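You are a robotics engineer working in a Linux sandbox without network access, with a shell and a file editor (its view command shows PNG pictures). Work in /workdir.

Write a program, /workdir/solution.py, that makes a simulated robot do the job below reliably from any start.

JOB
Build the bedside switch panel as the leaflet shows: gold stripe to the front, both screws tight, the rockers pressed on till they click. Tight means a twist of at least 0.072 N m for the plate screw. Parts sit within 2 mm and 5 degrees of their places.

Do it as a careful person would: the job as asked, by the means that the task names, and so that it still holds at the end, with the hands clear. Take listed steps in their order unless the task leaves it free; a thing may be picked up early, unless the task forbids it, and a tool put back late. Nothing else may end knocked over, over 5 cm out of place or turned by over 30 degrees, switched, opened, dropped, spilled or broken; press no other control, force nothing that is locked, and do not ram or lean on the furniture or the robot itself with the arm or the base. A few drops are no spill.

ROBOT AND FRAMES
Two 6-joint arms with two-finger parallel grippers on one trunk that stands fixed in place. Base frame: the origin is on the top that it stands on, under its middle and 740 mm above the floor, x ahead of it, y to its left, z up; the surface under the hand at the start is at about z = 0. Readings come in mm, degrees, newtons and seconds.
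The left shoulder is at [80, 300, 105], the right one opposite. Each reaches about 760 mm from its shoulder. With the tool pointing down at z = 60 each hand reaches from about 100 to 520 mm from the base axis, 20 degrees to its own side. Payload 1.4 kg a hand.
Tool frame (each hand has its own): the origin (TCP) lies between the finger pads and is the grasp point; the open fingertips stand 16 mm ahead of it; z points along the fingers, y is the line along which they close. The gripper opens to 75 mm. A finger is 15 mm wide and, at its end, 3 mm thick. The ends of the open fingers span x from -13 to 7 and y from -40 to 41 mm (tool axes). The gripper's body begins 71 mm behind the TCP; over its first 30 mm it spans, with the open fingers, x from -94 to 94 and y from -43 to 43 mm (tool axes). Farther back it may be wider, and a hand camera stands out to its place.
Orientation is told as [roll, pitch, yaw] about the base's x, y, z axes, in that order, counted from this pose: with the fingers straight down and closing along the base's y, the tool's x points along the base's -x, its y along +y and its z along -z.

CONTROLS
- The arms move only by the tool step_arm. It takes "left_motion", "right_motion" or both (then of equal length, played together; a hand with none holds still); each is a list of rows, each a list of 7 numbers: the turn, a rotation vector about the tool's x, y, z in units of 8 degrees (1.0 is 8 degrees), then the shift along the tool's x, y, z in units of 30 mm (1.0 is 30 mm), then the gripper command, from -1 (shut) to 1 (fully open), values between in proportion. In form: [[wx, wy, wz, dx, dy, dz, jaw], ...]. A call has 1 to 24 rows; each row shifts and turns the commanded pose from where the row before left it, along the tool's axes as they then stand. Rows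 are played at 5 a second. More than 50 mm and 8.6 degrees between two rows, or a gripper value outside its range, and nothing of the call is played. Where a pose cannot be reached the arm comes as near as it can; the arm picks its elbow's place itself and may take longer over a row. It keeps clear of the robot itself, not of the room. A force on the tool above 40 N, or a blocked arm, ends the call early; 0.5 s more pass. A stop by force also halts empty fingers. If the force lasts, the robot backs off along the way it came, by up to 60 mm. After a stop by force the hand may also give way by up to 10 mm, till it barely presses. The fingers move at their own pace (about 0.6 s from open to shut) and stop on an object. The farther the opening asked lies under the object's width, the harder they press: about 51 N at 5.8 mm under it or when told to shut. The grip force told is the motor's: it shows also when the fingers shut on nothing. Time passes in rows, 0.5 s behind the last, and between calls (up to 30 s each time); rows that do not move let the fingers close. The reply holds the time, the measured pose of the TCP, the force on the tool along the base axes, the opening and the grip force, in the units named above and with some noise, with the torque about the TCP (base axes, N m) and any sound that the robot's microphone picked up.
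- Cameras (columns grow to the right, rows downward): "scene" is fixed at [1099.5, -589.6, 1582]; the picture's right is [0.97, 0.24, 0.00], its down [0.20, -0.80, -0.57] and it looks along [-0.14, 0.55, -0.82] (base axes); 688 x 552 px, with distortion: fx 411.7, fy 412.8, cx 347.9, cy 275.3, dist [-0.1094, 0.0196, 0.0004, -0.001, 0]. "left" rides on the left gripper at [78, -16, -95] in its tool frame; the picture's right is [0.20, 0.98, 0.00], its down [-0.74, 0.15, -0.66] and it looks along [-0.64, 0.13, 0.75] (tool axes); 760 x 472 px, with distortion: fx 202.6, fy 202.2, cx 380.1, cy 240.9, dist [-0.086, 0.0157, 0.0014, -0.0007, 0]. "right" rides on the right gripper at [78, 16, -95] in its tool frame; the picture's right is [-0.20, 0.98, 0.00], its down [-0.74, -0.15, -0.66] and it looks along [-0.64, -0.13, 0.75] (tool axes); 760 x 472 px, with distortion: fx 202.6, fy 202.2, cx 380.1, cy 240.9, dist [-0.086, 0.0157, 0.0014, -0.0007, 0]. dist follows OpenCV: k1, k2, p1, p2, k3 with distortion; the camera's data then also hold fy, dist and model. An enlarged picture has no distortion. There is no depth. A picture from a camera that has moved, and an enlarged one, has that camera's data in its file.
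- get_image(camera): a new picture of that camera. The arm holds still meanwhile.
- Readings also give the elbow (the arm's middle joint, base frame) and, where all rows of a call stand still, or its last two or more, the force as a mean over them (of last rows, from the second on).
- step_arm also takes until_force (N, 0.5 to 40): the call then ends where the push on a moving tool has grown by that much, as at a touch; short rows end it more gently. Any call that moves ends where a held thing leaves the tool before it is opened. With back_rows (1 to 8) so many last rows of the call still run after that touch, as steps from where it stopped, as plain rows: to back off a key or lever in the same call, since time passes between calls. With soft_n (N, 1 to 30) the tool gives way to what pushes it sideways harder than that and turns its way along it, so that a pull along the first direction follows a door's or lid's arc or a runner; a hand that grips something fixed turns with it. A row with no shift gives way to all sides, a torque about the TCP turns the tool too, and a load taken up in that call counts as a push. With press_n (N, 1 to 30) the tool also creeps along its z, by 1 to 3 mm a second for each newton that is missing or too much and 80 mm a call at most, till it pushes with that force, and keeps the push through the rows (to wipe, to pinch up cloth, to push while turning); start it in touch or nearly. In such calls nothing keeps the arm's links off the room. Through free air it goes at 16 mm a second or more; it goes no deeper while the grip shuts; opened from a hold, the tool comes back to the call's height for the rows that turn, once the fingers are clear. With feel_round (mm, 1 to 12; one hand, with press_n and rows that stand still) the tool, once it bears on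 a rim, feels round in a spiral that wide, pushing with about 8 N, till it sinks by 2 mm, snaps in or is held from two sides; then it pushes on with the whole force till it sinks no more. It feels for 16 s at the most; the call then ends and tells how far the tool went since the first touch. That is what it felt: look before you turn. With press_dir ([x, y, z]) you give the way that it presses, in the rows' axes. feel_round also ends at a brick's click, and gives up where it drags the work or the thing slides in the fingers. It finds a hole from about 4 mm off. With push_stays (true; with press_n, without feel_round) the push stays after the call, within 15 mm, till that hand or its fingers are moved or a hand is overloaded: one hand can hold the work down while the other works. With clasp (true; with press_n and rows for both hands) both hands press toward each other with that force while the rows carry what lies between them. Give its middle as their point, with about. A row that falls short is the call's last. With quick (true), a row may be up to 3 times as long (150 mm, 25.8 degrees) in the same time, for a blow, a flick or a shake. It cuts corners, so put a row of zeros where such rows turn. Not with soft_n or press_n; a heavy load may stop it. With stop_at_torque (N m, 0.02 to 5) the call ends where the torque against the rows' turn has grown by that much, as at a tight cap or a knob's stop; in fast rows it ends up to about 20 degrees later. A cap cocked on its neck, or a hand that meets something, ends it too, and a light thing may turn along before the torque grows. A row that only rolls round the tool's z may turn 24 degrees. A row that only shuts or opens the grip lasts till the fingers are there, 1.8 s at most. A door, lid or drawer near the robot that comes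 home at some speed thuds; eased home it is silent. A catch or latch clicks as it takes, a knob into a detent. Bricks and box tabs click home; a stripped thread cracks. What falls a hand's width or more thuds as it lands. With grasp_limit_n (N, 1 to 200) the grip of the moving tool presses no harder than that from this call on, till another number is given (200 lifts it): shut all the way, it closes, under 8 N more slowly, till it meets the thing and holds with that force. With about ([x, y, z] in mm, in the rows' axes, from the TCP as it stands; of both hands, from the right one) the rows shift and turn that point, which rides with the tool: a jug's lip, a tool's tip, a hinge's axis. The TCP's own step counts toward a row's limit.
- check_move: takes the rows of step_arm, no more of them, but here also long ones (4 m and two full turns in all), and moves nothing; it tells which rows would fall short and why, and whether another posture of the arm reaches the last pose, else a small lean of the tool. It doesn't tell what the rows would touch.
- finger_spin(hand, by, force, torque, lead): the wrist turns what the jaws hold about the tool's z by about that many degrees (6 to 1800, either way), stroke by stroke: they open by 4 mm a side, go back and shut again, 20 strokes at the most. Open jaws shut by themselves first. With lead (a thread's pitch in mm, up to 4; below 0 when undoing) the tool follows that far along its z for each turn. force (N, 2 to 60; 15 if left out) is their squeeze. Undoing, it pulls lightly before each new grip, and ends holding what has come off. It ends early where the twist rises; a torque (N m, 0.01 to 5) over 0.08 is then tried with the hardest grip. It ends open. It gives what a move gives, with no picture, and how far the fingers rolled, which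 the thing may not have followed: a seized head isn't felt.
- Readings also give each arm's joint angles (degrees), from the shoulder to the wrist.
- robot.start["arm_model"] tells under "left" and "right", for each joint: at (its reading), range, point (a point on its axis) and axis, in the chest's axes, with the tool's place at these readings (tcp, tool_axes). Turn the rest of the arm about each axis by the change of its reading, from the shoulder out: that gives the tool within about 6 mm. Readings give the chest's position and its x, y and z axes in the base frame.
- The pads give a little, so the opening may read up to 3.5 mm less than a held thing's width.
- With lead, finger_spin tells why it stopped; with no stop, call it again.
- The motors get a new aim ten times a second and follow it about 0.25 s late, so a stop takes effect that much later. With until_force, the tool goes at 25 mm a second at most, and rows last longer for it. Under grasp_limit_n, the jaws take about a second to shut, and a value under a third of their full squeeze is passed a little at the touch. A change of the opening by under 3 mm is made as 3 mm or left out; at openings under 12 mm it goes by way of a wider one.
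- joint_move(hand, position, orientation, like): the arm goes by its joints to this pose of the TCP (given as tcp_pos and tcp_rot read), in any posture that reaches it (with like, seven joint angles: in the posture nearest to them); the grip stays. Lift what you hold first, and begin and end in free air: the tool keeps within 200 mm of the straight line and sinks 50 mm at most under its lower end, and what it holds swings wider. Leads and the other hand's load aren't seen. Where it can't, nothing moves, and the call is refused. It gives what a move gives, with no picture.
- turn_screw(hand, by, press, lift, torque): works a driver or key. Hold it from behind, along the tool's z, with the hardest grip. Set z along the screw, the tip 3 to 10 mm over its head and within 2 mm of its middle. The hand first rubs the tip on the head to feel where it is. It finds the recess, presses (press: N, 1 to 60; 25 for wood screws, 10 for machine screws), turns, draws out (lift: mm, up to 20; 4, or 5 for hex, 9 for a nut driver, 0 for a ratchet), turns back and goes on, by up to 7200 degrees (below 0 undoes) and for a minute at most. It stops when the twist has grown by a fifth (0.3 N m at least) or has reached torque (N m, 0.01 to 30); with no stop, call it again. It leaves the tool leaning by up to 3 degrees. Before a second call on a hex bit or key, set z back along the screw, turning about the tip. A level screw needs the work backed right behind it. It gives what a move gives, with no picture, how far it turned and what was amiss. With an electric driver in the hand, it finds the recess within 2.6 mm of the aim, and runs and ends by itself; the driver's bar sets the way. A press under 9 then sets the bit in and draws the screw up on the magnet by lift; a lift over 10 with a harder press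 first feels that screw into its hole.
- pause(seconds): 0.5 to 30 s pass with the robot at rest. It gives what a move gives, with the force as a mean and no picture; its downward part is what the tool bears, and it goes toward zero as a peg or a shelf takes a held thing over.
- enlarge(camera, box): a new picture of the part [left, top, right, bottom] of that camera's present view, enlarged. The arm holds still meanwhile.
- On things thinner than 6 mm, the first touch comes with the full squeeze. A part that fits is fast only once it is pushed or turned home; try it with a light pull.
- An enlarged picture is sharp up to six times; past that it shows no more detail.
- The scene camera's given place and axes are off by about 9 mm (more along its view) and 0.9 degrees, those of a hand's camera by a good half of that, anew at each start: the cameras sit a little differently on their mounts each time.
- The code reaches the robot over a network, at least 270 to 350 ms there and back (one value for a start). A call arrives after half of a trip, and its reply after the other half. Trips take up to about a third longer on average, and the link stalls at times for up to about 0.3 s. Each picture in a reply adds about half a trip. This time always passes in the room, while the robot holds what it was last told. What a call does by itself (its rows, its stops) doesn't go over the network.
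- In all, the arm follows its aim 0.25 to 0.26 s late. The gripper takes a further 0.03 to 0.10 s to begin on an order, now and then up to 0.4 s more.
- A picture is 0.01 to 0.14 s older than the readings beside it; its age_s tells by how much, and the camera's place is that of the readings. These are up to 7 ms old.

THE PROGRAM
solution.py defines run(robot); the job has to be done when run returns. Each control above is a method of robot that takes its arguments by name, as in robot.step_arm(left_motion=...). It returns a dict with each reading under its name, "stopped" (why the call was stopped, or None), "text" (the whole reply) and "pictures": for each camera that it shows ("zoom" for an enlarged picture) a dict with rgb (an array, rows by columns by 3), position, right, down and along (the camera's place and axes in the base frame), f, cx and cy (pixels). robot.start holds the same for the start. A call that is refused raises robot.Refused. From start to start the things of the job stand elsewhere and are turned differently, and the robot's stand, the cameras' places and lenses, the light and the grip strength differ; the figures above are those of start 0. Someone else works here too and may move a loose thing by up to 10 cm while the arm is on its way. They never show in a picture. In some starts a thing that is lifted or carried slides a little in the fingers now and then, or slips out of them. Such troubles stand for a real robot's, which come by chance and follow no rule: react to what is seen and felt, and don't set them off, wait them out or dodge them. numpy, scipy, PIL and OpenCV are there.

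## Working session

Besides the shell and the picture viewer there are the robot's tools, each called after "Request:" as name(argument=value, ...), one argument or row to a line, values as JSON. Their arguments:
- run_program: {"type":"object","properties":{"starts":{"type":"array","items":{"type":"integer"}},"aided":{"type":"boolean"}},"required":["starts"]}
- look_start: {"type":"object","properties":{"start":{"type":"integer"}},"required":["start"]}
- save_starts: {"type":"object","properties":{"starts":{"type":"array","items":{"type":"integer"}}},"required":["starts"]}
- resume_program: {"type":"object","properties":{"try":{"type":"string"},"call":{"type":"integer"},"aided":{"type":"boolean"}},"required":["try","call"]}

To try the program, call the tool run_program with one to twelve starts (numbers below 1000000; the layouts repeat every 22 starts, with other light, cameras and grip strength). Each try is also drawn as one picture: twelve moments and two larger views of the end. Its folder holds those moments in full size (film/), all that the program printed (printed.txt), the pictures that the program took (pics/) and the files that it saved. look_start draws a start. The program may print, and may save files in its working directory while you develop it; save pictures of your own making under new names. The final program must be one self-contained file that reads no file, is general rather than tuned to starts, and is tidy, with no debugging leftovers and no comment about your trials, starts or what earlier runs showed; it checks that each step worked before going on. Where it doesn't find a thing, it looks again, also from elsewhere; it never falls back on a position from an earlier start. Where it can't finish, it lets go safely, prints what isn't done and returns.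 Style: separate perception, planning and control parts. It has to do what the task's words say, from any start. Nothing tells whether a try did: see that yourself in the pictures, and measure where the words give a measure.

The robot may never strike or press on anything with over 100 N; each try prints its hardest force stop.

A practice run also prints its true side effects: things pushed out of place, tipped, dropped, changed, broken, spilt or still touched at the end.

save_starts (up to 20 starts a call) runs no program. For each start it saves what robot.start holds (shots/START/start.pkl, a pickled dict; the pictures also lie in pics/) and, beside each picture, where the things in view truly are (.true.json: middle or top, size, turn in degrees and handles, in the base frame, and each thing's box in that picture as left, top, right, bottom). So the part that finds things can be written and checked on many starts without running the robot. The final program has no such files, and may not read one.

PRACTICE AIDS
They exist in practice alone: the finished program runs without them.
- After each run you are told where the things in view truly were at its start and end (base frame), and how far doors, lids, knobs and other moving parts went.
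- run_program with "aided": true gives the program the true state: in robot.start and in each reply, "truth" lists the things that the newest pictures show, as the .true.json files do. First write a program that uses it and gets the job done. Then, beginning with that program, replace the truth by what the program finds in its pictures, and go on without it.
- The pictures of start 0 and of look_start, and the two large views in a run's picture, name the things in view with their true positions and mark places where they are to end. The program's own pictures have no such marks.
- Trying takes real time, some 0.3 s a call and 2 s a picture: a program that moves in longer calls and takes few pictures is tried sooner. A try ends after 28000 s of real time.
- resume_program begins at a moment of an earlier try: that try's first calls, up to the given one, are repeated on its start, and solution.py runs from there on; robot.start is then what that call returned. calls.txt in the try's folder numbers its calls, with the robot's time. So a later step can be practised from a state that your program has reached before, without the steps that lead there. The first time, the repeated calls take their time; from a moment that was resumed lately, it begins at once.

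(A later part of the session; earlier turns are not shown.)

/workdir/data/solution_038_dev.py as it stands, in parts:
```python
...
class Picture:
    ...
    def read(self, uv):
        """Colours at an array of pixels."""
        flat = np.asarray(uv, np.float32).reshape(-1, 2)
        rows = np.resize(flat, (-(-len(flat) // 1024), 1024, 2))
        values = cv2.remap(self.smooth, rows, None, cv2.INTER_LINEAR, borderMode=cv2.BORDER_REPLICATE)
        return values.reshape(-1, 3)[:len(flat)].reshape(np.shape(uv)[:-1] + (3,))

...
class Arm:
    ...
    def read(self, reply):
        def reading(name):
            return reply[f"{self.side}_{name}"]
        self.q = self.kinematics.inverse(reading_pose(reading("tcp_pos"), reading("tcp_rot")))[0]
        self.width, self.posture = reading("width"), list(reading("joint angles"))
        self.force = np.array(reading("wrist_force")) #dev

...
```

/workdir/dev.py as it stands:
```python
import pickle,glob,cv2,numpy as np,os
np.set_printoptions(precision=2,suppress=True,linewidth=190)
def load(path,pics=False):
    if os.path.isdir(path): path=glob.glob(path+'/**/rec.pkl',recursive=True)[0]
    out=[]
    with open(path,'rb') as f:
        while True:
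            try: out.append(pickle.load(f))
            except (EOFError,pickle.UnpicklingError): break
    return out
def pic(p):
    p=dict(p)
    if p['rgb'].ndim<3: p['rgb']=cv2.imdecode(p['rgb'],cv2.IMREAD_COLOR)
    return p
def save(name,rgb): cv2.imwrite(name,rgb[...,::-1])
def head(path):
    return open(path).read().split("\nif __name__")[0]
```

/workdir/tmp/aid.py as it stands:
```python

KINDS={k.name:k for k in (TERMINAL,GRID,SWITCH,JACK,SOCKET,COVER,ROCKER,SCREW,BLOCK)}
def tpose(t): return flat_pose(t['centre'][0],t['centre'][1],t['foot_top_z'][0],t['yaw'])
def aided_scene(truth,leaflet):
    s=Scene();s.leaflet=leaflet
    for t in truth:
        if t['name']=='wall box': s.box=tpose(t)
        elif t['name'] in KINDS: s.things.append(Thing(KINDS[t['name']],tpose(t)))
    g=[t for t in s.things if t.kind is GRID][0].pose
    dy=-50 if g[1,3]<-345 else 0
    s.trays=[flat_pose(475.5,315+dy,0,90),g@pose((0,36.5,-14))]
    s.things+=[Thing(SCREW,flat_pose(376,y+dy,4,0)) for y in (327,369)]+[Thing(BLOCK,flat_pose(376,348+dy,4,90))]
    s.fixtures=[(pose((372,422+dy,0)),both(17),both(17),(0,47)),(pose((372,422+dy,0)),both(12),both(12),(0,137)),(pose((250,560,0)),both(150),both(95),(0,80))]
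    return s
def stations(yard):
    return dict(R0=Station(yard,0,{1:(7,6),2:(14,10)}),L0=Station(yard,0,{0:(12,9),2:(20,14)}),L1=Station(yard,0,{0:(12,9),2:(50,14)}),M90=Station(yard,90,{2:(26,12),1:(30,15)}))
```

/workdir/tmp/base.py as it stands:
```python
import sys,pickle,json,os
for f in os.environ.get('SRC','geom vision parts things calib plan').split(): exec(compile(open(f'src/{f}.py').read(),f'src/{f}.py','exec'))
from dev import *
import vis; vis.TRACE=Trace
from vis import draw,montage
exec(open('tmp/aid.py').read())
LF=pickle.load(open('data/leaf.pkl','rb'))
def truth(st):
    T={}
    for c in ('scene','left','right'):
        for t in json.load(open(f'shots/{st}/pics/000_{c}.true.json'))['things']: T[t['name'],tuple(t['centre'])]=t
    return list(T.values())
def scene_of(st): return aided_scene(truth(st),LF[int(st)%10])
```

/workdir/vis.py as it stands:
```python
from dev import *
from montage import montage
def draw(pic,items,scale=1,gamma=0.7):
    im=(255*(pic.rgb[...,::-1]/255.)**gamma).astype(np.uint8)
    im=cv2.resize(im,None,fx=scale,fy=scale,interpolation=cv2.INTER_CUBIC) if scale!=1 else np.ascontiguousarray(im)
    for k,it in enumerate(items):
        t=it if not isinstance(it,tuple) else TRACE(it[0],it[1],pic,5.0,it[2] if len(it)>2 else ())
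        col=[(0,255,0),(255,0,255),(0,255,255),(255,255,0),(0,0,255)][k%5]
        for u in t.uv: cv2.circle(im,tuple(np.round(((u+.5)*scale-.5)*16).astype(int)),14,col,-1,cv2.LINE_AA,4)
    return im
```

```bash
cd /workdir && cat src/bench.py src/build.py; ls runs | tail -30
```

```text
# ======================================================================================
# Control: looking at the box and moving it
# ======================================================================================


class Bench:
    """Both arms and the table."""

    REST = np.array([-4.0, 8.0, 78.0, 72.0, 90.0, 0.0])
    YARD = ((340, 640), (-200, 200))

    def __init__(self, robot):
        self.robot, self.scene, self.yard = robot, Scene(), None
        self.arms = self.left, self.right = Arm(robot, "left"), Arm(robot, "right")
        self.active, self.friction, self.leaflets = None, Pushes.DRAG, {}

    def use(self, arm):
        """Clear the table for this arm. While one arm works, the other loses its commanded pose and may creep."""
        for idle in self.arms:
            if self.active not in (None, idle):
                idle.read(self.active.reply)
                idle.in_step = False
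        other = self.right if arm is self.left else self.left
        if self.active is other or np.abs(other.q - self.REST).max() > 14:
            self.park(other)
            arm.in_step = False
        self.active, self.scene.leaflet = arm, self.leaflets[arm.side]
        return arm

    def park(self, arm):
        arm.travel(arm.calibration.tool(self.REST), self.scene.obstacles())

    def warily(self, plan, gives=Scene.GIVES):
        """What `plan` finds with the most room kept to the leaflet, or None."""
        for self.scene.give in gives:
            found = plan()
            if found:
                return found
        return None

    def face(self, arm, points, distances, skip=0):
        """Take the hand to where its camera sees these points well."""
        obstacles = self.scene.obstacles()
        for T in viewpoints(arm.calibration, arm.frame, arm.q, points, distances):
            if arm.reaches(T, obstacles, max(arm.width, arm.opening), spare=6):
                skip -= 1
                if skip < 0:
                    return arm.travel(T, obstacles)
        raise Trouble("there is no place to look from")

    def see_box(self, arm, shift, turn, guesses=()):
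        """Find the box again: within `shift` mm and `turn` degrees of where it should be or of other guesses, else anywhere."""
        scene, shape = self.scene, self.scene.assembly_shape()
        offsets = lattice(x=(shift, 3), y=(shift, 3), z=(3, 3), yaw=(turn, 1.5))

        def candidates(pictures):
            yield from (scene.box, *guesses)
            for T in scan(shape, pictures, self.YARD, 0, 5, 4):
                yield flat_pose(*T[:3, 3], yaw_of(scene.box) + wrap(yaw_of(T) - yaw_of(scene.box), 180))

        for attempt in range(4):
            rim = apply(scene.box, [(x, y * (1 + attempt), 40) for x in np.linspace(-140, 140, 7) for y in both(56)])
            self.face(self.use(arm), rim, (190, 240, 300), skip=8 * attempt)
            shot = arm.look(None)
            for guess in candidates(shot.pictures):
                fit = locate(shape, guess, shot.pictures, offsets, 2.5, [shift, shift, 3, 0.7, 0.7, turn])
                self.robot.note('box', guess=scene.box, fit=fit.pose, support=fit.support, amount=fit.amount) #dev
                if fit.support > 0.6 - 0.02 * attempt and fit.amount > 40:
                    key = object()
                    arm.survey.add(key, 0.0, shot, fit)
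                    arm.survey.adjust()
                    scene.box = level_pose(arm.survey.places[key], 0)
                    return
        raise Trouble("the box is not to be seen")

    def push(self, push):
        """Make one push with shut fingers and see what came of it; False if no arm can make it."""
        scene, pushes = self.scene, self.yard.pushes
        length, first = pushes.length[push], scene.box
        last = placed(carried(state_of(first), pushes.result[push]))
        stroke = self.warily(lambda: self.yard.stroke_for(push, last), Scene.GIVES[:3])
        if not stroke:
            return False
        arm, way, normals = stroke
        start = shifted(way[0], -8 * normals[0])
        self.use(arm).opening = 0
        arm.travel(shifted(start, 30 * Z), scene.obstacles())
        arm.glide(start, 14)
        felt = arm.shove(way, normals, 0.85 * self.friction * pushes.share[push], 20, length > 50)
        if felt is not None:
            self.friction += min(length / 200, 0.4) * (np.clip(felt / pushes.share[push], 4, 16) - self.friction)
        away = shifted(pose(arm.tool[:3, 3], way[-1][:3, :3]), -8 * normals[-1])
        arm.glide(away, 12)
        arm.glide(shifted(away, 30 * Z), 20)
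        self.robot.note('push', before=first, after=last, side=arm.side, length=length, give=scene.give, felt=felt and felt / pushes.share[push], friction=self.friction) #dev
        scene.box = last
        self.see_box(arm, 10 + 0.12 * length, 4 + 0.05 * length, [blend(first, last, t) for t in (0.66, 0.33, 0)])
        return True

    def drag(self, station):
        """Pinch a wall of the open box and draw it toward a station, as far as one grip allows; False if no arm can."""
        scene, opening = self.scene, WALL + 12
        route = self.yard.route(state_of(scene.box), station.state)
        hold = self.warily(lambda: self.yard.hold_for(route, opening), Scene.GIVES[1:4])
        if not hold:
            return False
        arm, grip, count = hold
        self.use(arm).opening = opening
        arm.travel(arm.over(scene.box @ grip.pose, 35), scene.obstacles())
        arm.glide(scene.box @ grip.pose, 12)
        arm.fingers(0)
        held = inv(arm.tool) @ scene.box
        first = scene.box #dev
        stops = [*range(5, count - 3, 8), count - 1] if abs(arm.width - WALL) < 2.5 else []
        for begin, end in zip([0] + stops + stops[-1:] * 2, stops + stops[-1:] * 2):
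            state = state_of(arm.tool @ held)
            if begin == end and np.linalg.norm(wrap(route[end] - state) * (1, 1, 2)) < 5:
                break
            states = np.vstack([state, route[min(begin + 1, end):end + 1]])
            path = [arm.joints(placed(s) @ inv(held)) for s in states[1:]]
            loads = [friction(a, b) for a, b in zip(states, states[1:])]
            if not arm.drive(path, 10, [arm.bias(self.friction * load, held[:3, 3], q) for load, q in zip(loads, path)]):
                break
            short = wrap(route[end] - state_of(arm.tool @ held))
            gives = arm.jacobian(held[:3, 3]) @ arm.bias(loads[-1], held[:3, 3])
            work = loads[-1][[0, 1, 5]] * (1, 1, np.pi / 180)
            self.friction = np.clip(self.friction + 0.6 * (work @ short) / (work @ gives[[0, 1, 5]]), 3, 20)
        scene.box = placed(state_of(arm.tool @ held))
        self.robot.note('drag', before=first, after=scene.box, goal=route[count - 1], side=arm.side, width=arm.width, count=(count, len(route)), give=scene.give) #dev
        arm.glide(arm.tool)
        arm.release(opening, 35)
        self.see_box(arm, 18, 9)
        return True

    def move_box(self, place, slack):
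        """Bring the box as near to a station as may be, unless it lies within `slack` times that station's play."""
        barred, pushes, moves = [], self.yard.pushes, 0
        for _ in range(70):
            state, station = state_of(self.scene.box), Station(self.yard, *place)
            if station.miss(state) < (min(slack, 1) + moves / 40 if moves else slack):
                return
            if self.scene.holds(COVER) or not self.drag(station):
                push = self.yard.plan(state, station.miss, barred)
                if push is None:
                    return
                longer = np.where((pushes.point == pushes.point[push]).all(1), pushes.length - pushes.length[push], np.nan)
                if not self.push(push):
                    barred += list(np.flatnonzero(longer >= 0))
                    continue
                moved = np.linalg.norm(wrap(state_of(self.scene.box) - state) * (1, 1, 2)) > 4
                barred = [] if moved else barred + list(np.flatnonzero(longer <= 0))
            moves += 1


# ======================================================================================
# Control: taking the parts up and fitting them
# ======================================================================================


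class Builder(Surveyor):
    """Fits every part but the screws."""

    NUDGES, PRESSES = (4, 8), (7, 11, 15, 18, 21, 24, 27, 30, 34, 38, 43, 48)
    ON_BUTTON = 3.0, 2.5, 2.9  # a rocker is pressed only this near to its seat

    def __init__(self, robot):
        super().__init__(robot)
        self.failed, self.underway = [], None

    @staticmethod
    def close_up(arm, kind, *points):
        return arm.look(None if kind in (GRID, COVER) else np.vstack(points))

    def sight(self, arm, thing):
        """Where a loose thing lies as the arm's camera sees it from here."""
        kind = thing.kind
        for shift in (5, 12):
            shot = self.close_up(arm, kind, apply(thing.pose, kind.corners_out(shift + 2, shift + 2, 2)))
            fit = spot(arm.calibration, shot, kind.shape, thing.pose, shift, shift)
            self.robot.note('sight', kind=kind.name, guess=thing.pose, fit=fit.pose, support=fit.support, amount=fit.amount, camera=shot.camera, tool=arm.tool, width=arm.width) #dev
            if fit.support > 0.28 + shift / 200 and fit.amount > 25:
                break
        else:
            raise Trouble(f"the {kind.name} is not where it was")
        seen = inv(shot.camera) @ fit.pose
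        if thing.pose[2, 3] in (0, TRAY_FLOOR, BATTENS):
            arm.survey.add(object(), thing.pose[2, 3], shot, fit)
            arm.survey.adjust()
        T = arm.aim(shot).camera @ seen
        thing.pose = level_pose(T, thing.pose[2, 3])
        return level_pose(T, T[2, 3])

    def in_hand(self, arm, thing, held, shot, shift, margin):
        """The held thing's pose in the tool's frame; a new fit has to beat the known one by `margin`."""
        shape, tool = thing.kind.shape, shot.camera @ inv(arm.calibration.lens)
        best = refine(shape, tool @ held, shot.pictures, PINNED)
        for reach, lead in ((shift, margin), (7, 0.08)):
            fit = spot_held(shot, shape, tool, held, reach)
            best = fit if fit.support > best.support + lead and fit.amount > 20 else best
            if best.support > 0.5:
                break
        self.robot.note('held', kind=thing.kind.name, guess=tool @ held, fit=best.pose, support=best.support, amount=best.amount, camera=shot.camera, tool=tool, width=arm.width) #dev
        if best.support < 0.27 or not arm.holding:
            raise Trouble(f"the {thing.kind.name} is not in the hand")
        held = inv(tool) @ best.pose
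        arm.carry(thing.kind, held)
        return held

    def pick(self, arm, thing, grip):
        """Take a thing up and return its pose in the tool's frame."""
        kind, rise = thing.kind, 0.0
        self.use(arm).opening = Handling(self.scene, arm, thing).opening(grip, thing.pose) or min(grip.width + 7, 75)
        arm.travel(arm.over(thing.pose @ grip.pose, 30), self.scene.obstacles())
        for attempt in range(3):
            T = self.sight(arm, thing)
            arm.land(shifted(T @ grip.pose, rise * Z), arm.over(T @ grip.pose, 12), TIP, (2.0, 1.0))
            opening = arm.opening
            arm.fingers(0)
            if abs(arm.width - grip.width + 1.5) < 3.5:
                break
            self.robot.note('misgrip', width=arm.width, wanted=grip.width) #dev
            rise += 1.5 * (arm.width > grip.width)
            arm.release(max(opening, arm.width + 6))
        else:
            raise Trouble(f"the {kind.name} was not gripped")
        held = grip.squared(inv(arm.tool) @ T)
        arm.take(thing)
        arm.glide(arm.over(arm.tool, 35), 12)
        return self.in_hand(arm, thing, held, self.close_up(arm, kind, apply(arm.tool @ held, kind.corners_out(5, 5, 3))), 3.0, -1)

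    def set_down(self, arm, thing, held, T):
        arm.travel(arm.over(T @ inv(held), 25), self.scene.obstacles(thing))
        held = self.in_hand(arm, thing, held, arm.look(apply(arm.tool @ held, thing.kind.corners_out(5, 5, 3))), 1.0, 0.05)
        arm.glide(shifted(T @ inv(held), -1.5 * Z), 8)
        thing.pose = level_pose(arm.tool @ held, T[2, 3])
        arm.release(arm.width + 13)

    def empty_hand(self, arm):
        """Put what the hand holds back where it was taken from, or lower it where it is, and lift the fingers clear."""
        if arm.holding:
            thing, origin, _ = arm.taken
            self.scene.give = Scene.GIVES[-1]
            obstacles = self.scene.obstacles(thing)
            try:
                arm.glide(arm.over(arm.tool, 25))
                arm.travel(arm.over(origin, 25), obstacles)
                arm.glide(origin, 8)
            except Trouble:
                for _ in range(5):
                    arm.glide(shifted(arm.tool, -max(arm.clearance(arm.tool, obstacles, arm.width), 0) * Z))
        arm.release(max(arm.width + 10, 16))

    def aim_at(self, arm, thing, held, seat, box, shift):
        """From over the seat: the box's pose as the camera sees it, and the thing's pose in the hand."""
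        kind = thing.kind
        mouth = kind.corners_out(14, 10, 0) * (1, 1, 0) + kind.entry * Z
        shot = self.close_up(arm, kind, apply(box @ seat, mouth), apply(arm.tool @ held, kind.corners))
        held = self.in_hand(arm, thing, held, shot, 1.0, 0.05)
        shape = Shape().add(self.scene.assembly_shape(), inv(seat))
        fit = spot(arm.calibration, shot, shape, box @ seat, shift, 1.0, [(kind.shape, arm.tool @ held)])
        self.robot.note('seat', kind=kind.name, guess=box @ seat, fit=fit.pose, support=fit.support, amount=fit.amount, camera=shot.camera, tool=arm.tool, width=arm.width, held=held, seat=seat, inside=[(t.kind.name, t.seat) for t in self.scene.things if t.seat is not None]) #dev
        if fit.support < 0.34 or np.hypot(*(fit.pose - box @ seat)[:2, 3]) > 7.5:
            raise Trouble("the box is not where it was")
        return fit.pose @ inv(seat), held

    def insert(self, arm, placing, held):
        """Lower a held thing into its seat, one corner first; returns the box's pose as the arm sees it."""
        thing, kind, seat, box = placing.thing, placing.thing.kind, placing.seat, self.scene.box

        def over(height, side=np.zeros(3)):
            return shifted(box @ seat @ kind.dipped(side @ seat[:3, :3]) @ inv(held), height * Z)

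        def offset():
            return apply(inv(box), (arm.tool @ held)[:3, 3]) - seat[:3, 3]

        first, presses = np.array([-1.0, 1.0, 0]) * (kind.plug is not None), 0
        arm.travel(arm.over(over(kind.entry, first), 18), self.scene.obstacles(thing))
        box, held = self.aim_at(arm, thing, held, seat, box, 6)
        for attempt in range(8):
            side = first * (1, (-1) ** (attempt // 2), 0)
            arm.land(over(kind.entry + 4, side), arm.over(over(kind.entry + 4, side), 10), held[:3, 3], (1.5, 2.0))
            box, held = self.aim_at(arm, thing, held, seat, box, 1.5)
            short, point = Handling(self.scene, arm, thing).short(seat @ inv(held), arm.width), held[:3, 3]
            log = [offset()] #dev
            arm.glide(over(kind.entry - 2, side), 4)
            log.append(offset()) #dev
            if side.any():
                arm.bear([-2 * Z, -3 * Z, -Z], point)
                for strength in (1, 1.45, 1.9):
                    way = strength * box[:3, :3] @ (side * ((-1.6, -2.0, 0) if kind.hollow else (2.5, 3.2, 0)))
                    arm.bear([0.6 * way - 2 * Z, way - 2 * Z, way - 2 * Z, way - 4 * Z, 0.6 * way - 4 * Z, 0.2 * way - 3 * Z], point)
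                    if not kind.hollow or offset() @ side < 1 or offset()[2] < 2.6:
                        break
                    log.append(offset()) #dev
            log.append(offset()) #dev
            arm.glide(over(short - 1), 3, (-2 * Z, point))
            log.append(offset()) #dev
            if kind is not ROCKER or offset()[2] > 2.1:
                if offset()[2] > short + 1.5:
                    arm.bear([-4 * Z, -6 * Z, -6 * Z, -3 * Z], point)
                arm.bear([-Z, 0 * Z], point)
            log.append(offset()) #dev
            if kind is ROCKER and (np.abs(offset()) < self.ON_BUTTON).all():
                self.press(arm, point, self.PRESSES, placing.snaps)
                presses += 1
                log.append(offset()) #dev
            self.robot.note('insert', kind=kind.name, log=np.array(log), short=short) #dev
            if kind is ROCKER:
                if arm.snaps > placing.snaps or presses == 3:
                    return box
            elif offset()[2] < max(short + 2.5, kind.entry - min(4.5, 0.6 * kind.entry)):
                return box
        raise Trouble(f"the {kind.name} does not go in")

    def press(self, arm, point, forces, snaps):
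        """Press down with a point of the tool, harder and harder, till more snaps than these have been heard."""
        borne = 0
        for force in forces:
            if arm.snaps > snaps:
                break
            borne = force * arm.bear([(1.5 - force) * Z] + [-force * Z] * 3, point)
            if not borne:
                break
        self.robot.note('press', force=borne, snapped=arm.snaps > snaps, read=arm.force) #dev
        if borne:
            arm.bear([-borne * share * Z for share in (0.6, 0.3, 0.1, 0)], point)

    def poke(self, arm, placing, T):
        """Press on the middle of a thing that stands at T, with shut fingers."""
        kind, R = placing.thing.kind, (T @ placing.grip.pose)[:3, :3]
        heights = SHUT_FINGERS @ R[2]
        point = SHUT_FINGERS[heights < heights.min() + 0.5].mean(0)
        touch = pose(apply(T, kind.high[2] * Z) - R @ point, R)
        arm.glide(arm.over(touch, 14))
        arm.fingers(0)
        arm.land(shifted(touch, 3 * Z), arm.over(touch, 12), point, (1.5, 1.5))
        arm.glide(shifted(touch, -2 * Z), 3)
        self.press(arm, point, self.PRESSES if kind is ROCKER else self.NUDGES, placing.snaps)
        arm.glide(arm.over(touch, 20))
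        arm.fingers(placing.grip.width + 8)
        arm.glide(arm.over(T @ placing.grip.pose, 30))

    def inspect(self, arm, thing, seat, near):
        """A fitted thing's pose in its seat's frame, and the seat's pose as the arm sees it; the hand may be `near` already."""
        kind, rest = thing.kind, Shape().add(self.scene.assembly_shape(thing), inv(thing.seat))
        for attempt in range(3):
            if attempt == (2 if kind in (GRID, COVER) else 1):
                self.see_box(arm, 20, 8)
                seat = self.scene.box @ thing.seat
            region = apply(seat, kind.corners_out(14, 10, 2))
            if attempt or not near:
                self.face(arm, region, (150, 190, 240), skip=10 * (attempt - near))
            shot = self.close_up(arm, kind, region)
            fit, frame = spot_seated(arm.calibration, shot, kind.shape, rest, seat)
            self.robot.note('check', kind=kind.name, guess=frame, fit=frame @ fit.pose, support=fit.support, amount=fit.amount, camera=shot.camera, tool=arm.tool, width=arm.width) #dev
            bare = kind is ROCKER and off_colour(SWITCH, frame @ pose(-MODULE_TOP * Z), shot.pictures) < 0.3
            if fit.support > 0.36 - 0.04 * attempt and fit.amount > 20 and not bare:
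                self.scene.box = level_pose(frame @ inv(thing.seat), 0)
                return fit.pose, frame
        raise Trouble(f"the {kind.name} is not to be seen in its place")

    def settled(self, arm, placing, seat, near):
        """Whether a thing that was let go is home, if need be after a press; if not, it counts as loose again."""
        thing = placing.thing
        thing.seat = placing.seat
        for attempt in range(3):
            seen, seat = self.inspect(arm, thing, seat, near or attempt > 0)
            if arm.snaps > placing.snaps if thing.kind is ROCKER else seen[2, 3] < 1.8 + 0.3 * attempt:
                return True
            if thing.kind in (GRID, COVER) or attempt == 2:
                break
            self.poke(arm, placing, seat @ seen)
        thing.pose, thing.seat = level_pose(seat @ seen, (seat @ seen)[2, 3]), None
        return False

    def fetch(self, arm, kind, seat):
        """Choose a thing of this kind and take it up as its seat needs; returns the placing and the thing's pose in the hand."""
        for thing in self.scene.loose(kind):
            if not thing.front_known:
                thing.pose, thing.front_known = self.turned_right(arm, kind, thing.pose), True
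        placing = best_placing(self.scene, arm, kind, seat, self.failed)
        if placing is None:
            raise Trouble(f"no {kind.name} is found within reach")
        self.robot.note('choice', kind=kind.name, cost=placing.cost, grip=(placing.grip.turn, placing.grip.lean, placing.grip.centre, placing.short), first=placing.first and (placing.first.turn, placing.first.lean), staging=placing.staging, give=self.scene.give) #dev
        if placing.first:
            self.set_down(arm, placing.thing, self.pick(arm, placing.thing, placing.first), placing.staging)
        return placing, self.pick(arm, placing.thing, placing.grip)

    def bring_home(self, arm, placing, held):
        """Fit a held thing, or see to one that may have dropped into its place (`held` is None); take it up again while it isn't home."""
        box = self.scene.box
        for attempt in range(3):
            if attempt:
                held = self.pick(arm, placing.thing, placing.grip)
            if held is not None:
                self.underway, placing.snaps = placing, arm.snaps
                box = self.insert(arm, placing, held)
                arm.release(placing.grip.width + (4 if placing.short else 8))
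            if self.settled(arm, placing, box @ placing.seat, held is not None):
                self.failed, self.underway = [], None
                return
        raise Trouble(f"the {placing.thing.kind.name} does not go home")

    def fit_part(self, arm, kind, seat):
        placing, held = self.fetch(arm, kind, seat)
        self.failed.append(placing.grip)
        self.bring_home(arm, placing, held)
036_start80
036_start81
036_start82
036_start84
036_start86
036_start87
037_start100
037_start101
037_start108
037_start88
037_start89
037_start90
037_start91
037_start92
037_start93
037_start96
037_start97
037_start99
038_start110
038_start111
038_start113
038_start115
038_start118
038_start121
038_start122
038_start123
038_start127
038_start128
038_start130
038_start131
```

```bash
cd /workdir && cat tmp/y4.py; ./py tmp/y4.py 038_start122 628 642 left; echo; ./py tmp/y4.py 038_start123 660 674 left
```

```text
import sys,os,glob,collections
os.environ['SRC']='geom vision parts things calib plan plan2 plan3'
exec(open('tmp/base.py').read())
for n,name,kw,r,w in load('runs/'+sys.argv[1]):
    if int(sys.argv[2])<=n<=int(sys.argv[3]):
        if 'left_tcp_pos' in r:
            s=sys.argv[4];m=kw.get(s+'_motion',[])
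            print(n,name,len(m),round(r['time_s'],1),r[s+'_tcp_pos'],r[s+'_tcp_rot'],r[s+'_width'],r[s+'_wrist_force'],r[s+'_joint angles'])
        elif name=='note:held': print('   held',twist(inv(kw['tool'])@kw['guess']).round(1),(inv(kw['tool'])@kw['fit'])[:3,3].round(1),(inv(kw['tool'])@kw['guess'])[:3,3].round(1))
628 step_arm 15 1459.5 [376.1, 151.5, 72.5] [1.1, 1.5, -3.8] 17.7 [4.0, -2.0, 1.3] [23.0, 28.8, 0.0, 80.7, 72.4, 90.5, 19.3]
629 step_arm 14 1463.2 [377.8, 150.8, 69.7] [2.1, -0.5, 73.6] 17.7 [3.4, -1.4, 1.3] [18.2, 19.4, 0.0, 94.4, 68.4, 90.5, 91.8]
630 step_arm 2 1464.7 [377.9, 150.8, 69.7] [2.1, -0.6, 74.0] 7.8 [3.4, -0.8, 1.6] [18.2, 19.3, 0.0, 94.5, 68.3, 90.5, 92.2]
631 step_arm 15 1470.1 [371.8, 153.4, 72.6] [1.5, 2.7, -18.9] 7.8 [-3.8, 2.7, 2.0] [25.0, 29.3, 0.0, 80.1, 73.5, 91.2, 6.0]
632 step_arm 14 1473.7 [375.0, 159.3, 73.0] [-1.1, 2.1, -96.3] 7.8 [1.0, -1.0, 3.1] [31.4, 22.1, 0.0, 90.4, 69.4, 91.5, -64.8]
633 step_arm 2 1475.6 [375.3, 160.3, 73.2] [-1.1, 2.2, -96.1] 17.9 [-0.4, -0.9, -0.4] [31.3, 22.2, 0.0, 90.3, 69.5, 91.5, -64.8]
634 step_arm 15 1479.5 [375.4, 152.1, 72.6] [1.2, 1.7, -3.7] 17.9 [3.3, -1.5, 1.1] [23.0, 28.8, 0.0, 80.7, 72.6, 90.6, 19.3]
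635 step_arm 14 1483.2 [379.0, 151.7, 69.9] [2.1, -0.7, 73.8] 17.9 [4.0, -0.9, 0.4] [18.1, 19.5, 0.0, 94.2, 68.4, 90.6, 91.9]
636 step_arm 4 1484.8 [377.4, 152.2, 77.8] [2.3, -1.4, 73.8] 17.9 [0.2, 0.8, -0.9] [18.3, 19.1, 0.0, 92.8, 70.5, 91.3, 92.1]
637 joint_move 0 1485.9 [377.1, 151.1, 77.9] [2.3, -1.4, 73.9] 17.9 [0.2, 0.8, -2.0] [18.6, 19.1, 0.0, 92.8, 70.5, 91.3, 92.5]
638 step_arm 4 1488.1 [384.7, 147.0, 69.9] [0.6, -1.1, 73.6] 17.9 [-0.7, -0.8, 1.4] [18.7, 19.7, 0.0, 93.9, 67.1, 91.1, 92.3]
639 step_arm 4 1489.8 [376.3, 151.9, 76.2] [2.1, -1.2, 73.6] 17.9 [0.8, -0.1, -2.5] [18.4, 18.8, 0.0, 93.6, 69.8, 91.1, 92.0]
640 joint_move 0 1490.9 [376.5, 151.4, 76.1] [2.1, -1.2, 73.6] 17.9 [0.5, -0.2, 0.0] [18.4, 18.8, 0.0, 93.5, 69.8, 91.1, 92.1]
641 step_arm 4 1492.5 [371.4, 151.8, 69.8] [2.3, -0.9, 73.5] 17.9 [3.3, -0.9, 0.7] [18.5, 18.2, 0.0, 95.9, 68.2, 90.8, 92.0]
642 step_arm 4 1494.1 [376.3, 151.4, 77.4] [2.4, -1.1, 73.5] 17.9 [-3.5, -0.2, -1.3] [18.4, 19.0, 0.0, 93.0, 70.4, 91.0, 92.0]

660 step_arm 3 1512.0 [375.7, 119.7, 75.8] [0.7, 1.9, 72.3] 17.6 [1.0, -0.1, 0.6] [21.9, 19.9, 0.0, 92.7, 68.0, 88.0, 94.2]
661 step_arm 3 1513.5 [377.2, 119.8, 72.5] [0.5, 2.4, 72.7] 17.6 [1.0, 1.0, 2.6] [21.6, 20.1, 0.0, 93.3, 67.0, 87.6, 94.2]
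662 step_arm 4 1515.2 [377.8, 118.6, 79.7] [0.6, 2.0, 72.4] 17.6 [-3.9, 1.8, -1.0] [21.9, 20.2, 0.0, 91.4, 68.8, 88.0, 94.2]
663 step_arm 4 1516.8 [375.8, 119.2, 72.6] [0.9, 2.1, 72.5] 17.6 [0.9, 1.9, 6.8] [21.9, 20.3, 0.0, 93.0, 67.5, 87.8, 94.4]
664 step_arm 4 1518.5 [377.2, 118.2, 80.7] [0.5, 2.4, 72.1] 17.6 [-1.0, 0.8, -1.4] [21.8, 20.1, 0.0, 91.4, 68.8, 87.6, 93.9]
665 step_arm 4 1520.1 [377.1, 118.8, 72.3] [0.8, 2.0, 72.2] 17.6 [-0.5, 1.5, 6.4] [21.9, 20.5, 0.0, 92.7, 67.4, 87.9, 94.1]
666 step_arm 2 1521.6 [377.5, 118.6, 72.3] [0.7, 2.0, 72.2] 7.6 [-0.3, 2.0, 6.5] [21.9, 20.5, 0.0, 92.7, 67.4, 87.9, 94.1]
667 step_arm 15 1527.5 [373.1, 119.9, 71.4] [-2.4, 0.6, -19.9] 7.6 [-2.2, 2.8, 1.7] [27.8, 30.6, 0.0, 77.9, 71.7, 87.5, 7.9]
668 step_arm 14 1532.0 [373.8, 122.5, 70.3] [-1.0, -2.4, -97.5] 7.6 [2.1, -0.2, 5.2] [34.5, 24.2, 0.0, 87.2, 68.4, 87.4, -63.0]
669 step_arm 2 1533.4 [375.5, 121.5, 70.4] [-0.6, -2.6, -97.9] 17.6 [3.8, -1.3, 3.5] [34.5, 24.1, 0.0, 87.2, 68.0, 87.5, -63.4]
670 step_arm 15 1537.3 [374.1, 122.8, 72.5] [-1.5, 1.1, -5.3] 17.6 [2.2, -0.4, 2.6] [26.1, 30.0, 0.0, 78.7, 71.8, 88.2, 20.8]
671 step_arm 14 1539.3 [374.0, 120.3, 76.5] [-1.5, 1.1, 25.4] 17.6 [-2.4, 1.6, -0.3] [23.7, 26.0, 0.0, 83.7, 69.8, 88.2, 49.1]
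672 step_arm 23 1544.8 [375.2, 118.3, 73.9] [1.8, 2.9, 70.1] 17.6 [2.8, -1.9, 0.8] [21.7, 21.4, 0.0, 91.3, 69.0, 87.1, 91.7]
673 joint_move 0 1545.9 [374.9, 118.1, 73.5] [1.8, 2.8, 70.0] 17.6 [0.4, -0.3, 0.1] [21.8, 21.5, 0.0, 91.3, 69.0, 87.1, 91.7]
674 step_arm 5 1547.7 [376.0, 118.5, 73.4] [0.8, 2.6, 72.3] 17.6 [2.0, -2.2, 1.5] [21.8, 20.3, 0.0, 92.9, 67.5, 87.4, 94.0]
```

```bash
cd /workdir && ./py tmp/y4.py 038_start110 496 508 right; echo; ./py tmp/y4.py 038_start131 462 475 right
```

```text
496 step_arm 4 1050.8 [349.2, -36.0, 73.7] [0.2, 10.1, -81.9] 34.8 [0.4, -1.7, 5.8] [32.7, 18.3, 0.0, 97.4, 59.9, 80.9, 115.0]
497 step_arm 4 1052.5 [353.0, -36.3, 82.6] [0.6, 10.4, -82.0] 35.1 [-0.3, 0.5, -1.2] [32.3, 18.1, 0.0, 95.6, 61.4, 80.8, 114.8]
498 joint_move 0 1053.5 [352.9, -36.4, 82.8] [0.6, 10.4, -82.0] 35.1 [0.5, 0.7, -0.6] [32.3, 18.1, 0.0, 95.6, 61.4, 80.8, 114.8]
499 step_arm 5 1055.3 [349.3, -36.0, 73.3] [0.2, 10.1, -81.9] 34.8 [0.8, -2.5, 8.1] [32.7, 18.3, 0.0, 97.5, 59.8, 81.0, 115.0]
500 step_arm 4 1057.0 [353.9, -36.7, 83.6] [0.8, 10.2, -82.4] 35.1 [0.6, 0.7, -2.0] [32.4, 18.0, 0.0, 95.6, 61.4, 81.0, 115.2]
501 step_arm 6 1059.1 [350.8, -34.8, 73.2] [0.2, 10.2, -82.1] 34.8 [-0.8, -3.1, 9.0] [32.8, 18.6, 0.0, 97.2, 59.7, 80.9, 115.2]
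502 step_arm 4 1060.7 [354.5, -36.6, 84.4] [0.9, 10.1, -82.1] 35.1 [1.1, 0.9, -1.3] [32.3, 18.1, 0.0, 95.2, 61.6, 81.1, 114.9]
503 step_arm 6 1062.7 [350.9, -34.8, 73.0] [0.4, 10.3, -82.1] 34.8 [0.5, -4.6, 12.4] [32.7, 18.5, 0.0, 97.3, 59.5, 80.9, 115.2]
504 step_arm 2 1063.8 [350.7, -33.6, 74.6] [0.3, 11.1, -82.2] 28.1 [-0.5, 0.0, 0.2] [32.6, 18.4, 0.0, 97.4, 59.2, 80.0, 115.2]
505 step_arm 7 1066.0 [351.7, -33.3, 109.0] [0.4, 11.1, -82.1] 0.0 [-0.1, 0.0, -1.8] [32.5, 17.3, 0.0, 90.9, 66.7, 80.1, 115.2]
   held [ 32.6  38.4  31.2 179.2  -0.   17.1] [18.4 30.1 38.1] [32.6 38.4 31.2]
507 step_arm 2 1068.2 [351.8, -33.2, 109.4] [0.5, 11.2, -82.1] 15.9 [0.3, 0.0, -0.9] [32.5, 17.3, 0.0, 90.9, 66.7, 80.0, 115.2]
508 step_arm 6 1070.3 [354.8, -33.7, 139.4] [0.9, 11.3, -82.3] 15.9 [0.1, -0.2, -1.4] [32.3, 17.3, 0.0, 84.1, 73.1, 80.1, 115.1]

462 step_arm 13 1019.6 [420.3, -308.5, 181.1] [7.5, -16.0, 9.5] 39.6 [-4.2, 1.0, -2.8] [-4.9, 18.0, 0.0, 70.2, 78.1, 78.8, -14.1]
464 step_arm 22 1025.5 [554.8, -214.6, 218.3] [23.6, 33.5, -95.1] 39.6 [-3.3, 0.4, -1.0] [-4.0, 25.9, 0.0, 67.8, 58.1, 60.2, 106.0]
466 step_arm 13 1029.5 [431.9, -405.7, 166.0] [3.7, 19.5, -125.1] 39.6 [3.3, -1.3, 1.0] [-30.2, 17.0, 0.0, 81.3, 76.0, 71.0, 96.5]
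468 step_arm 17 1047.3 [421.8, -181.9, 153.0] [20.7, -6.7, -22.0] 15.8 [0.6, -0.2, 1.6] [8.5, 16.7, 0.0, 81.3, 65.7, 75.6, 31.3]
469 step_arm 17 1051.5 [359.8, -3.7, 73.4] [0.7, -18.6, 75.0] 15.8 [-0.8, -0.6, 0.7] [43.6, 27.5, 0.0, 81.5, 55.3, 79.8, -30.1]
470 step_arm 6 1053.6 [359.4, 0.2, 42.8] [1.3, -19.3, 75.0] 15.8 [0.9, -0.2, 1.4] [43.7, 28.7, 0.0, 86.9, 48.4, 79.0, -29.9]
471 step_arm 2 1054.7 [358.1, 0.4, 43.1] [1.7, -19.4, 74.9] 4.0 [-1.1, 0.0, -0.3] [43.7, 28.6, 0.0, 86.9, 48.7, 78.7, -29.9]
472 step_arm 10 1057.6 [329.2, -44.5, 41.1] [1.8, -20.6, 89.8] 4.0 [4.8, 9.4, 0.7] [40.9, 18.8, 0.0, 101.2, 47.5, 73.4, -47.4]
473 step_arm 4 1059.2 [331.3, -50.6, 42.1] [1.5, -19.2, 89.0] 4.0 [-3.1, 7.3, -3.1] [40.6, 18.7, 0.0, 100.9, 48.4, 74.7, -47.0]
474 step_arm 3 1060.7 [329.7, -46.2, 43.2] [1.4, -19.9, 89.7] 4.0 [0.0, -1.0, -6.3] [41.1, 18.7, 0.0, 100.9, 48.1, 74.2, -47.2]
475 step_arm 2 1063.0 [329.8, -46.3, 42.7] [1.5, -20.0, 89.8] 15.8 [0.2, -0.5, -0.1] [41.0, 18.7, 0.0, 100.9, 48.1, 74.1, -47.3]
```

```bash
cd /workdir && ./py tmp/k2.py 122:638 123:671 110:504 131:471; cat tmp/k2.py; ls runs/038_start122; grep -il "hardest" runs/038_start122/* 2>/dev/null
```

```text
122 638 stopped in row 4 (left hand): the force on the tool passed its limit at 40 N (the readings are from after the stop); the commanded pose is now the measured one
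123 671 stopped in row 6 (left hand): the force on the tool passed its limit at 40 N (the readings are from after the stop); the commanded pose is now the measured one
110 504 stopped in row 1 (right hand): the force on the tool passed its limit at 40 N (the readings are from after the stop); the commanded pose is now the measured one
131 471 stopped in row 1 (right hand): the force on the tool passed its limit at 40 N (the readings are from after the stop); the commanded pose is now the measured one
import sys,os,glob,collections
os.environ['SRC']='geom vision parts things calib'
exec(open('tmp/base.py').read())
for a in sys.argv[1:]:
    run,m=a.split(':')
    for n,name,kw,r,w in load('runs/038_start'+run):
        if n==int(m) and r.get('text'): print(run,n,r['stopped'][:230])
calls.txt
film
film.png
pics
printed.txt
rec.pkl
solution.py
runs/038_start122/rec.pkl
```

```bash
cd /workdir && for s in 110 121 122 123 131; do echo "== $s"; cat runs/038_start$s/printed.txt | cut -c1-900; done; cat tmp/k3.py
```

```text
== 110
te74 gr98 sw179 sw213 sw252 sw289 sw317 te341 so391 506 cover plate: the cover plate is not in the hand
co544 sc699 sc1104 sw1139 sw1165 sw1194 sw1218 sw1246 The panel is built.
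== 121
146 terminal block: the terminal block does not go in
te203 gr234 sw308 sw342 sw376 sw417 sw447 te473 so497 co570 sc726 sc908 sw945 sw974 sw998 sw1030 sw1058 The panel is built.
== 122
te102 gr134 sw219 sw256 sw292 sw316 sw357 te383 so421 co499 686 screw: the screw does not come tight
sc738 sc931 sw958 sw983 sw1016 sw1043 sw1067 The panel is built.
== 123
te110 gr136 sw207 sw254 sw299 sw353 sw387 te411 so447 co525 sc708 sc990 sw1059 sw1090 sw1118 sw1163 sw1187 The panel is built.
== 131
te93 gr115 172 switch module: the switch module is not where it was
sw210 sw253 sw289 sw315 sw354 te382 so430 co502 sc668 sc897 sw925 sw958 sw989 sw1019 sw1045 The panel is built.
import sys,os,glob
os.environ['SRC']='geom vision parts things calib plan plan2 plan3'
exec(open('tmp/base.py').read())
for run,L in pickle.load(open(sys.argv[1],'rb')):
    s=''
    for n,name,kw in L:
        if name=='spin': s+=f"\n{run[14:]:>4} g"
        if name=='stroke':
            if s.endswith('g'): s+=f"{kw['grip']:.0f} "
            if kw['turns']>5.4 or kw['lag']==0: s+=(f"[{kw['turns']:.2f}]" if kw['lag']==0 else f"{kw['turns']:.1f}:{-kw['lag']:.1f}")+' '
            else: s+='.'
    print(s[1:])
```

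```bash
cd /workdir && ./py tmp/k3.py data/notes38.pkl | cut -c1-330; ./py - <<'E'
import sys,os,re
os.environ['SRC']='geom vision parts things calib'
exec(open('tmp/base.py').read())
for n,name,kw,r,w in load('runs/038_start122'):
    if 'hardest' in str(r.get('text','')).lower(): print(n,r['text'][:600]); break
E
```

```text
 110 g51 ...........5.7:1.0 6.1:1.3 [6.14] [6.15] 
 110 g51 ......[2.89] [2.98] ..[4.13] [4.16] [4.18] .[4.68] [4.71] .5.7:0.8 [5.68] 6.1:1.7 6.6:1.8 7.1:1.8 [7.10] [7.25] 7.7:1.6 [7.73] 8.2:1.4 
 111 g59 ...........5.7:0.7 6.1:1.8 [6.26] 
 111 g59 ...........5.7:1.1 6.1:2.0 [6.22] 
 113 g60 ...........5.7:1.5 6.1:1.8 [6.14] 
 113 g60 ...........5.7:1.0 [6.13] 6.6:2.2 [6.69] 
 115 g59 ...........5.7:0.8 6.1:1.6 [6.33] 
 115 g59 ...........5.7:1.2 6.1:1.4 6.6:1.3 7.1:1.3 7.6:1.5 [7.58] [7.63] 
 118 g60 ...........5.7:0.9 6.1:0.9 6.6:1.4 [6.75] 
 118 g60 ...........5.7:1.3 6.1:2.1 [6.21] 
 121 g52 ...........5.7:1.1 6.1:1.7 6.6:1.7 
 121 g52 ...........5.6:1.1 6.1:2.0 6.6:1.7 
 122 g56 ...........5.6:0.7 
 122 g56 6.1:1.8 [6.21] 
 122 g56 ...........5.6:1.1 6.1:2.1 [6.14] 
 123 g49 .....[2.50] ......5.8:1.2 6.3:2.0 [6.32] 
 123 g50 ...........5.7:1.2 6.1:1.9 6.6:1.8 
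 127 g57 ...........5.6:1.2 6.1:1.8 [6.42] 6.9:2.0 
 127 g57 ...........5.7:0.8 6.1:1.2 6.6:1.8 [6.78] 
 128 g57 ...........5.7:0.7 6.1:1.7 [6.26] 
 128 g57 ...........5.7:0.8 6.1:0.3 6.6:1.5 [6.86] 
 130 g51 ...........5.7:1.0 6.1:1.3 6.6:1.4 
 130 g51 .......[3.72] ..[5.00] 5.5:0.8 [5.91] 6.4:1.9 
 131 g60 ...........5.7:0.9 [6.08] [6.13] 
 131 g60 ...........5.7:1.0 6.1:2.0 [6.19] [6.33] 6.8:1.3 [6.80] [6.81] 
638 time_s: 1488.1
left_tcp_pos: [384.7, 147.0, 69.9]
left_tcp_rot: [0.6, -1.1, 73.6]
left_wrist_force: [-0.7, -0.8, 1.4]
left_torque: [-0.02, 0.02, -0.04]
left_width: 17.9
left_grasp_force: 0.0
left_joint angles: [18.7, 19.7, 0.0, 93.9, 67.1, 91.1, 92.3]
left_elbow: [163.0, 265.2, 353.8]
right_tcp_pos: [403.5, -328.7, 217.4]
right_tcp_rot: [-0.2, -24.1, -5.1]
right_wrist_force: [-1.0, -0.3, 1.0]
right_torque: [-0.03, -0.03, -0.03]
right_width: 32.5
right_grasp_force: 0.0
right_joint angles: [-4.7, 6.6, 0.0, 76.9, 72.5, 90.4, 0.4]
right_elbow: [110.0, -303.9, 367.1]
left joints allow a turn about 
```

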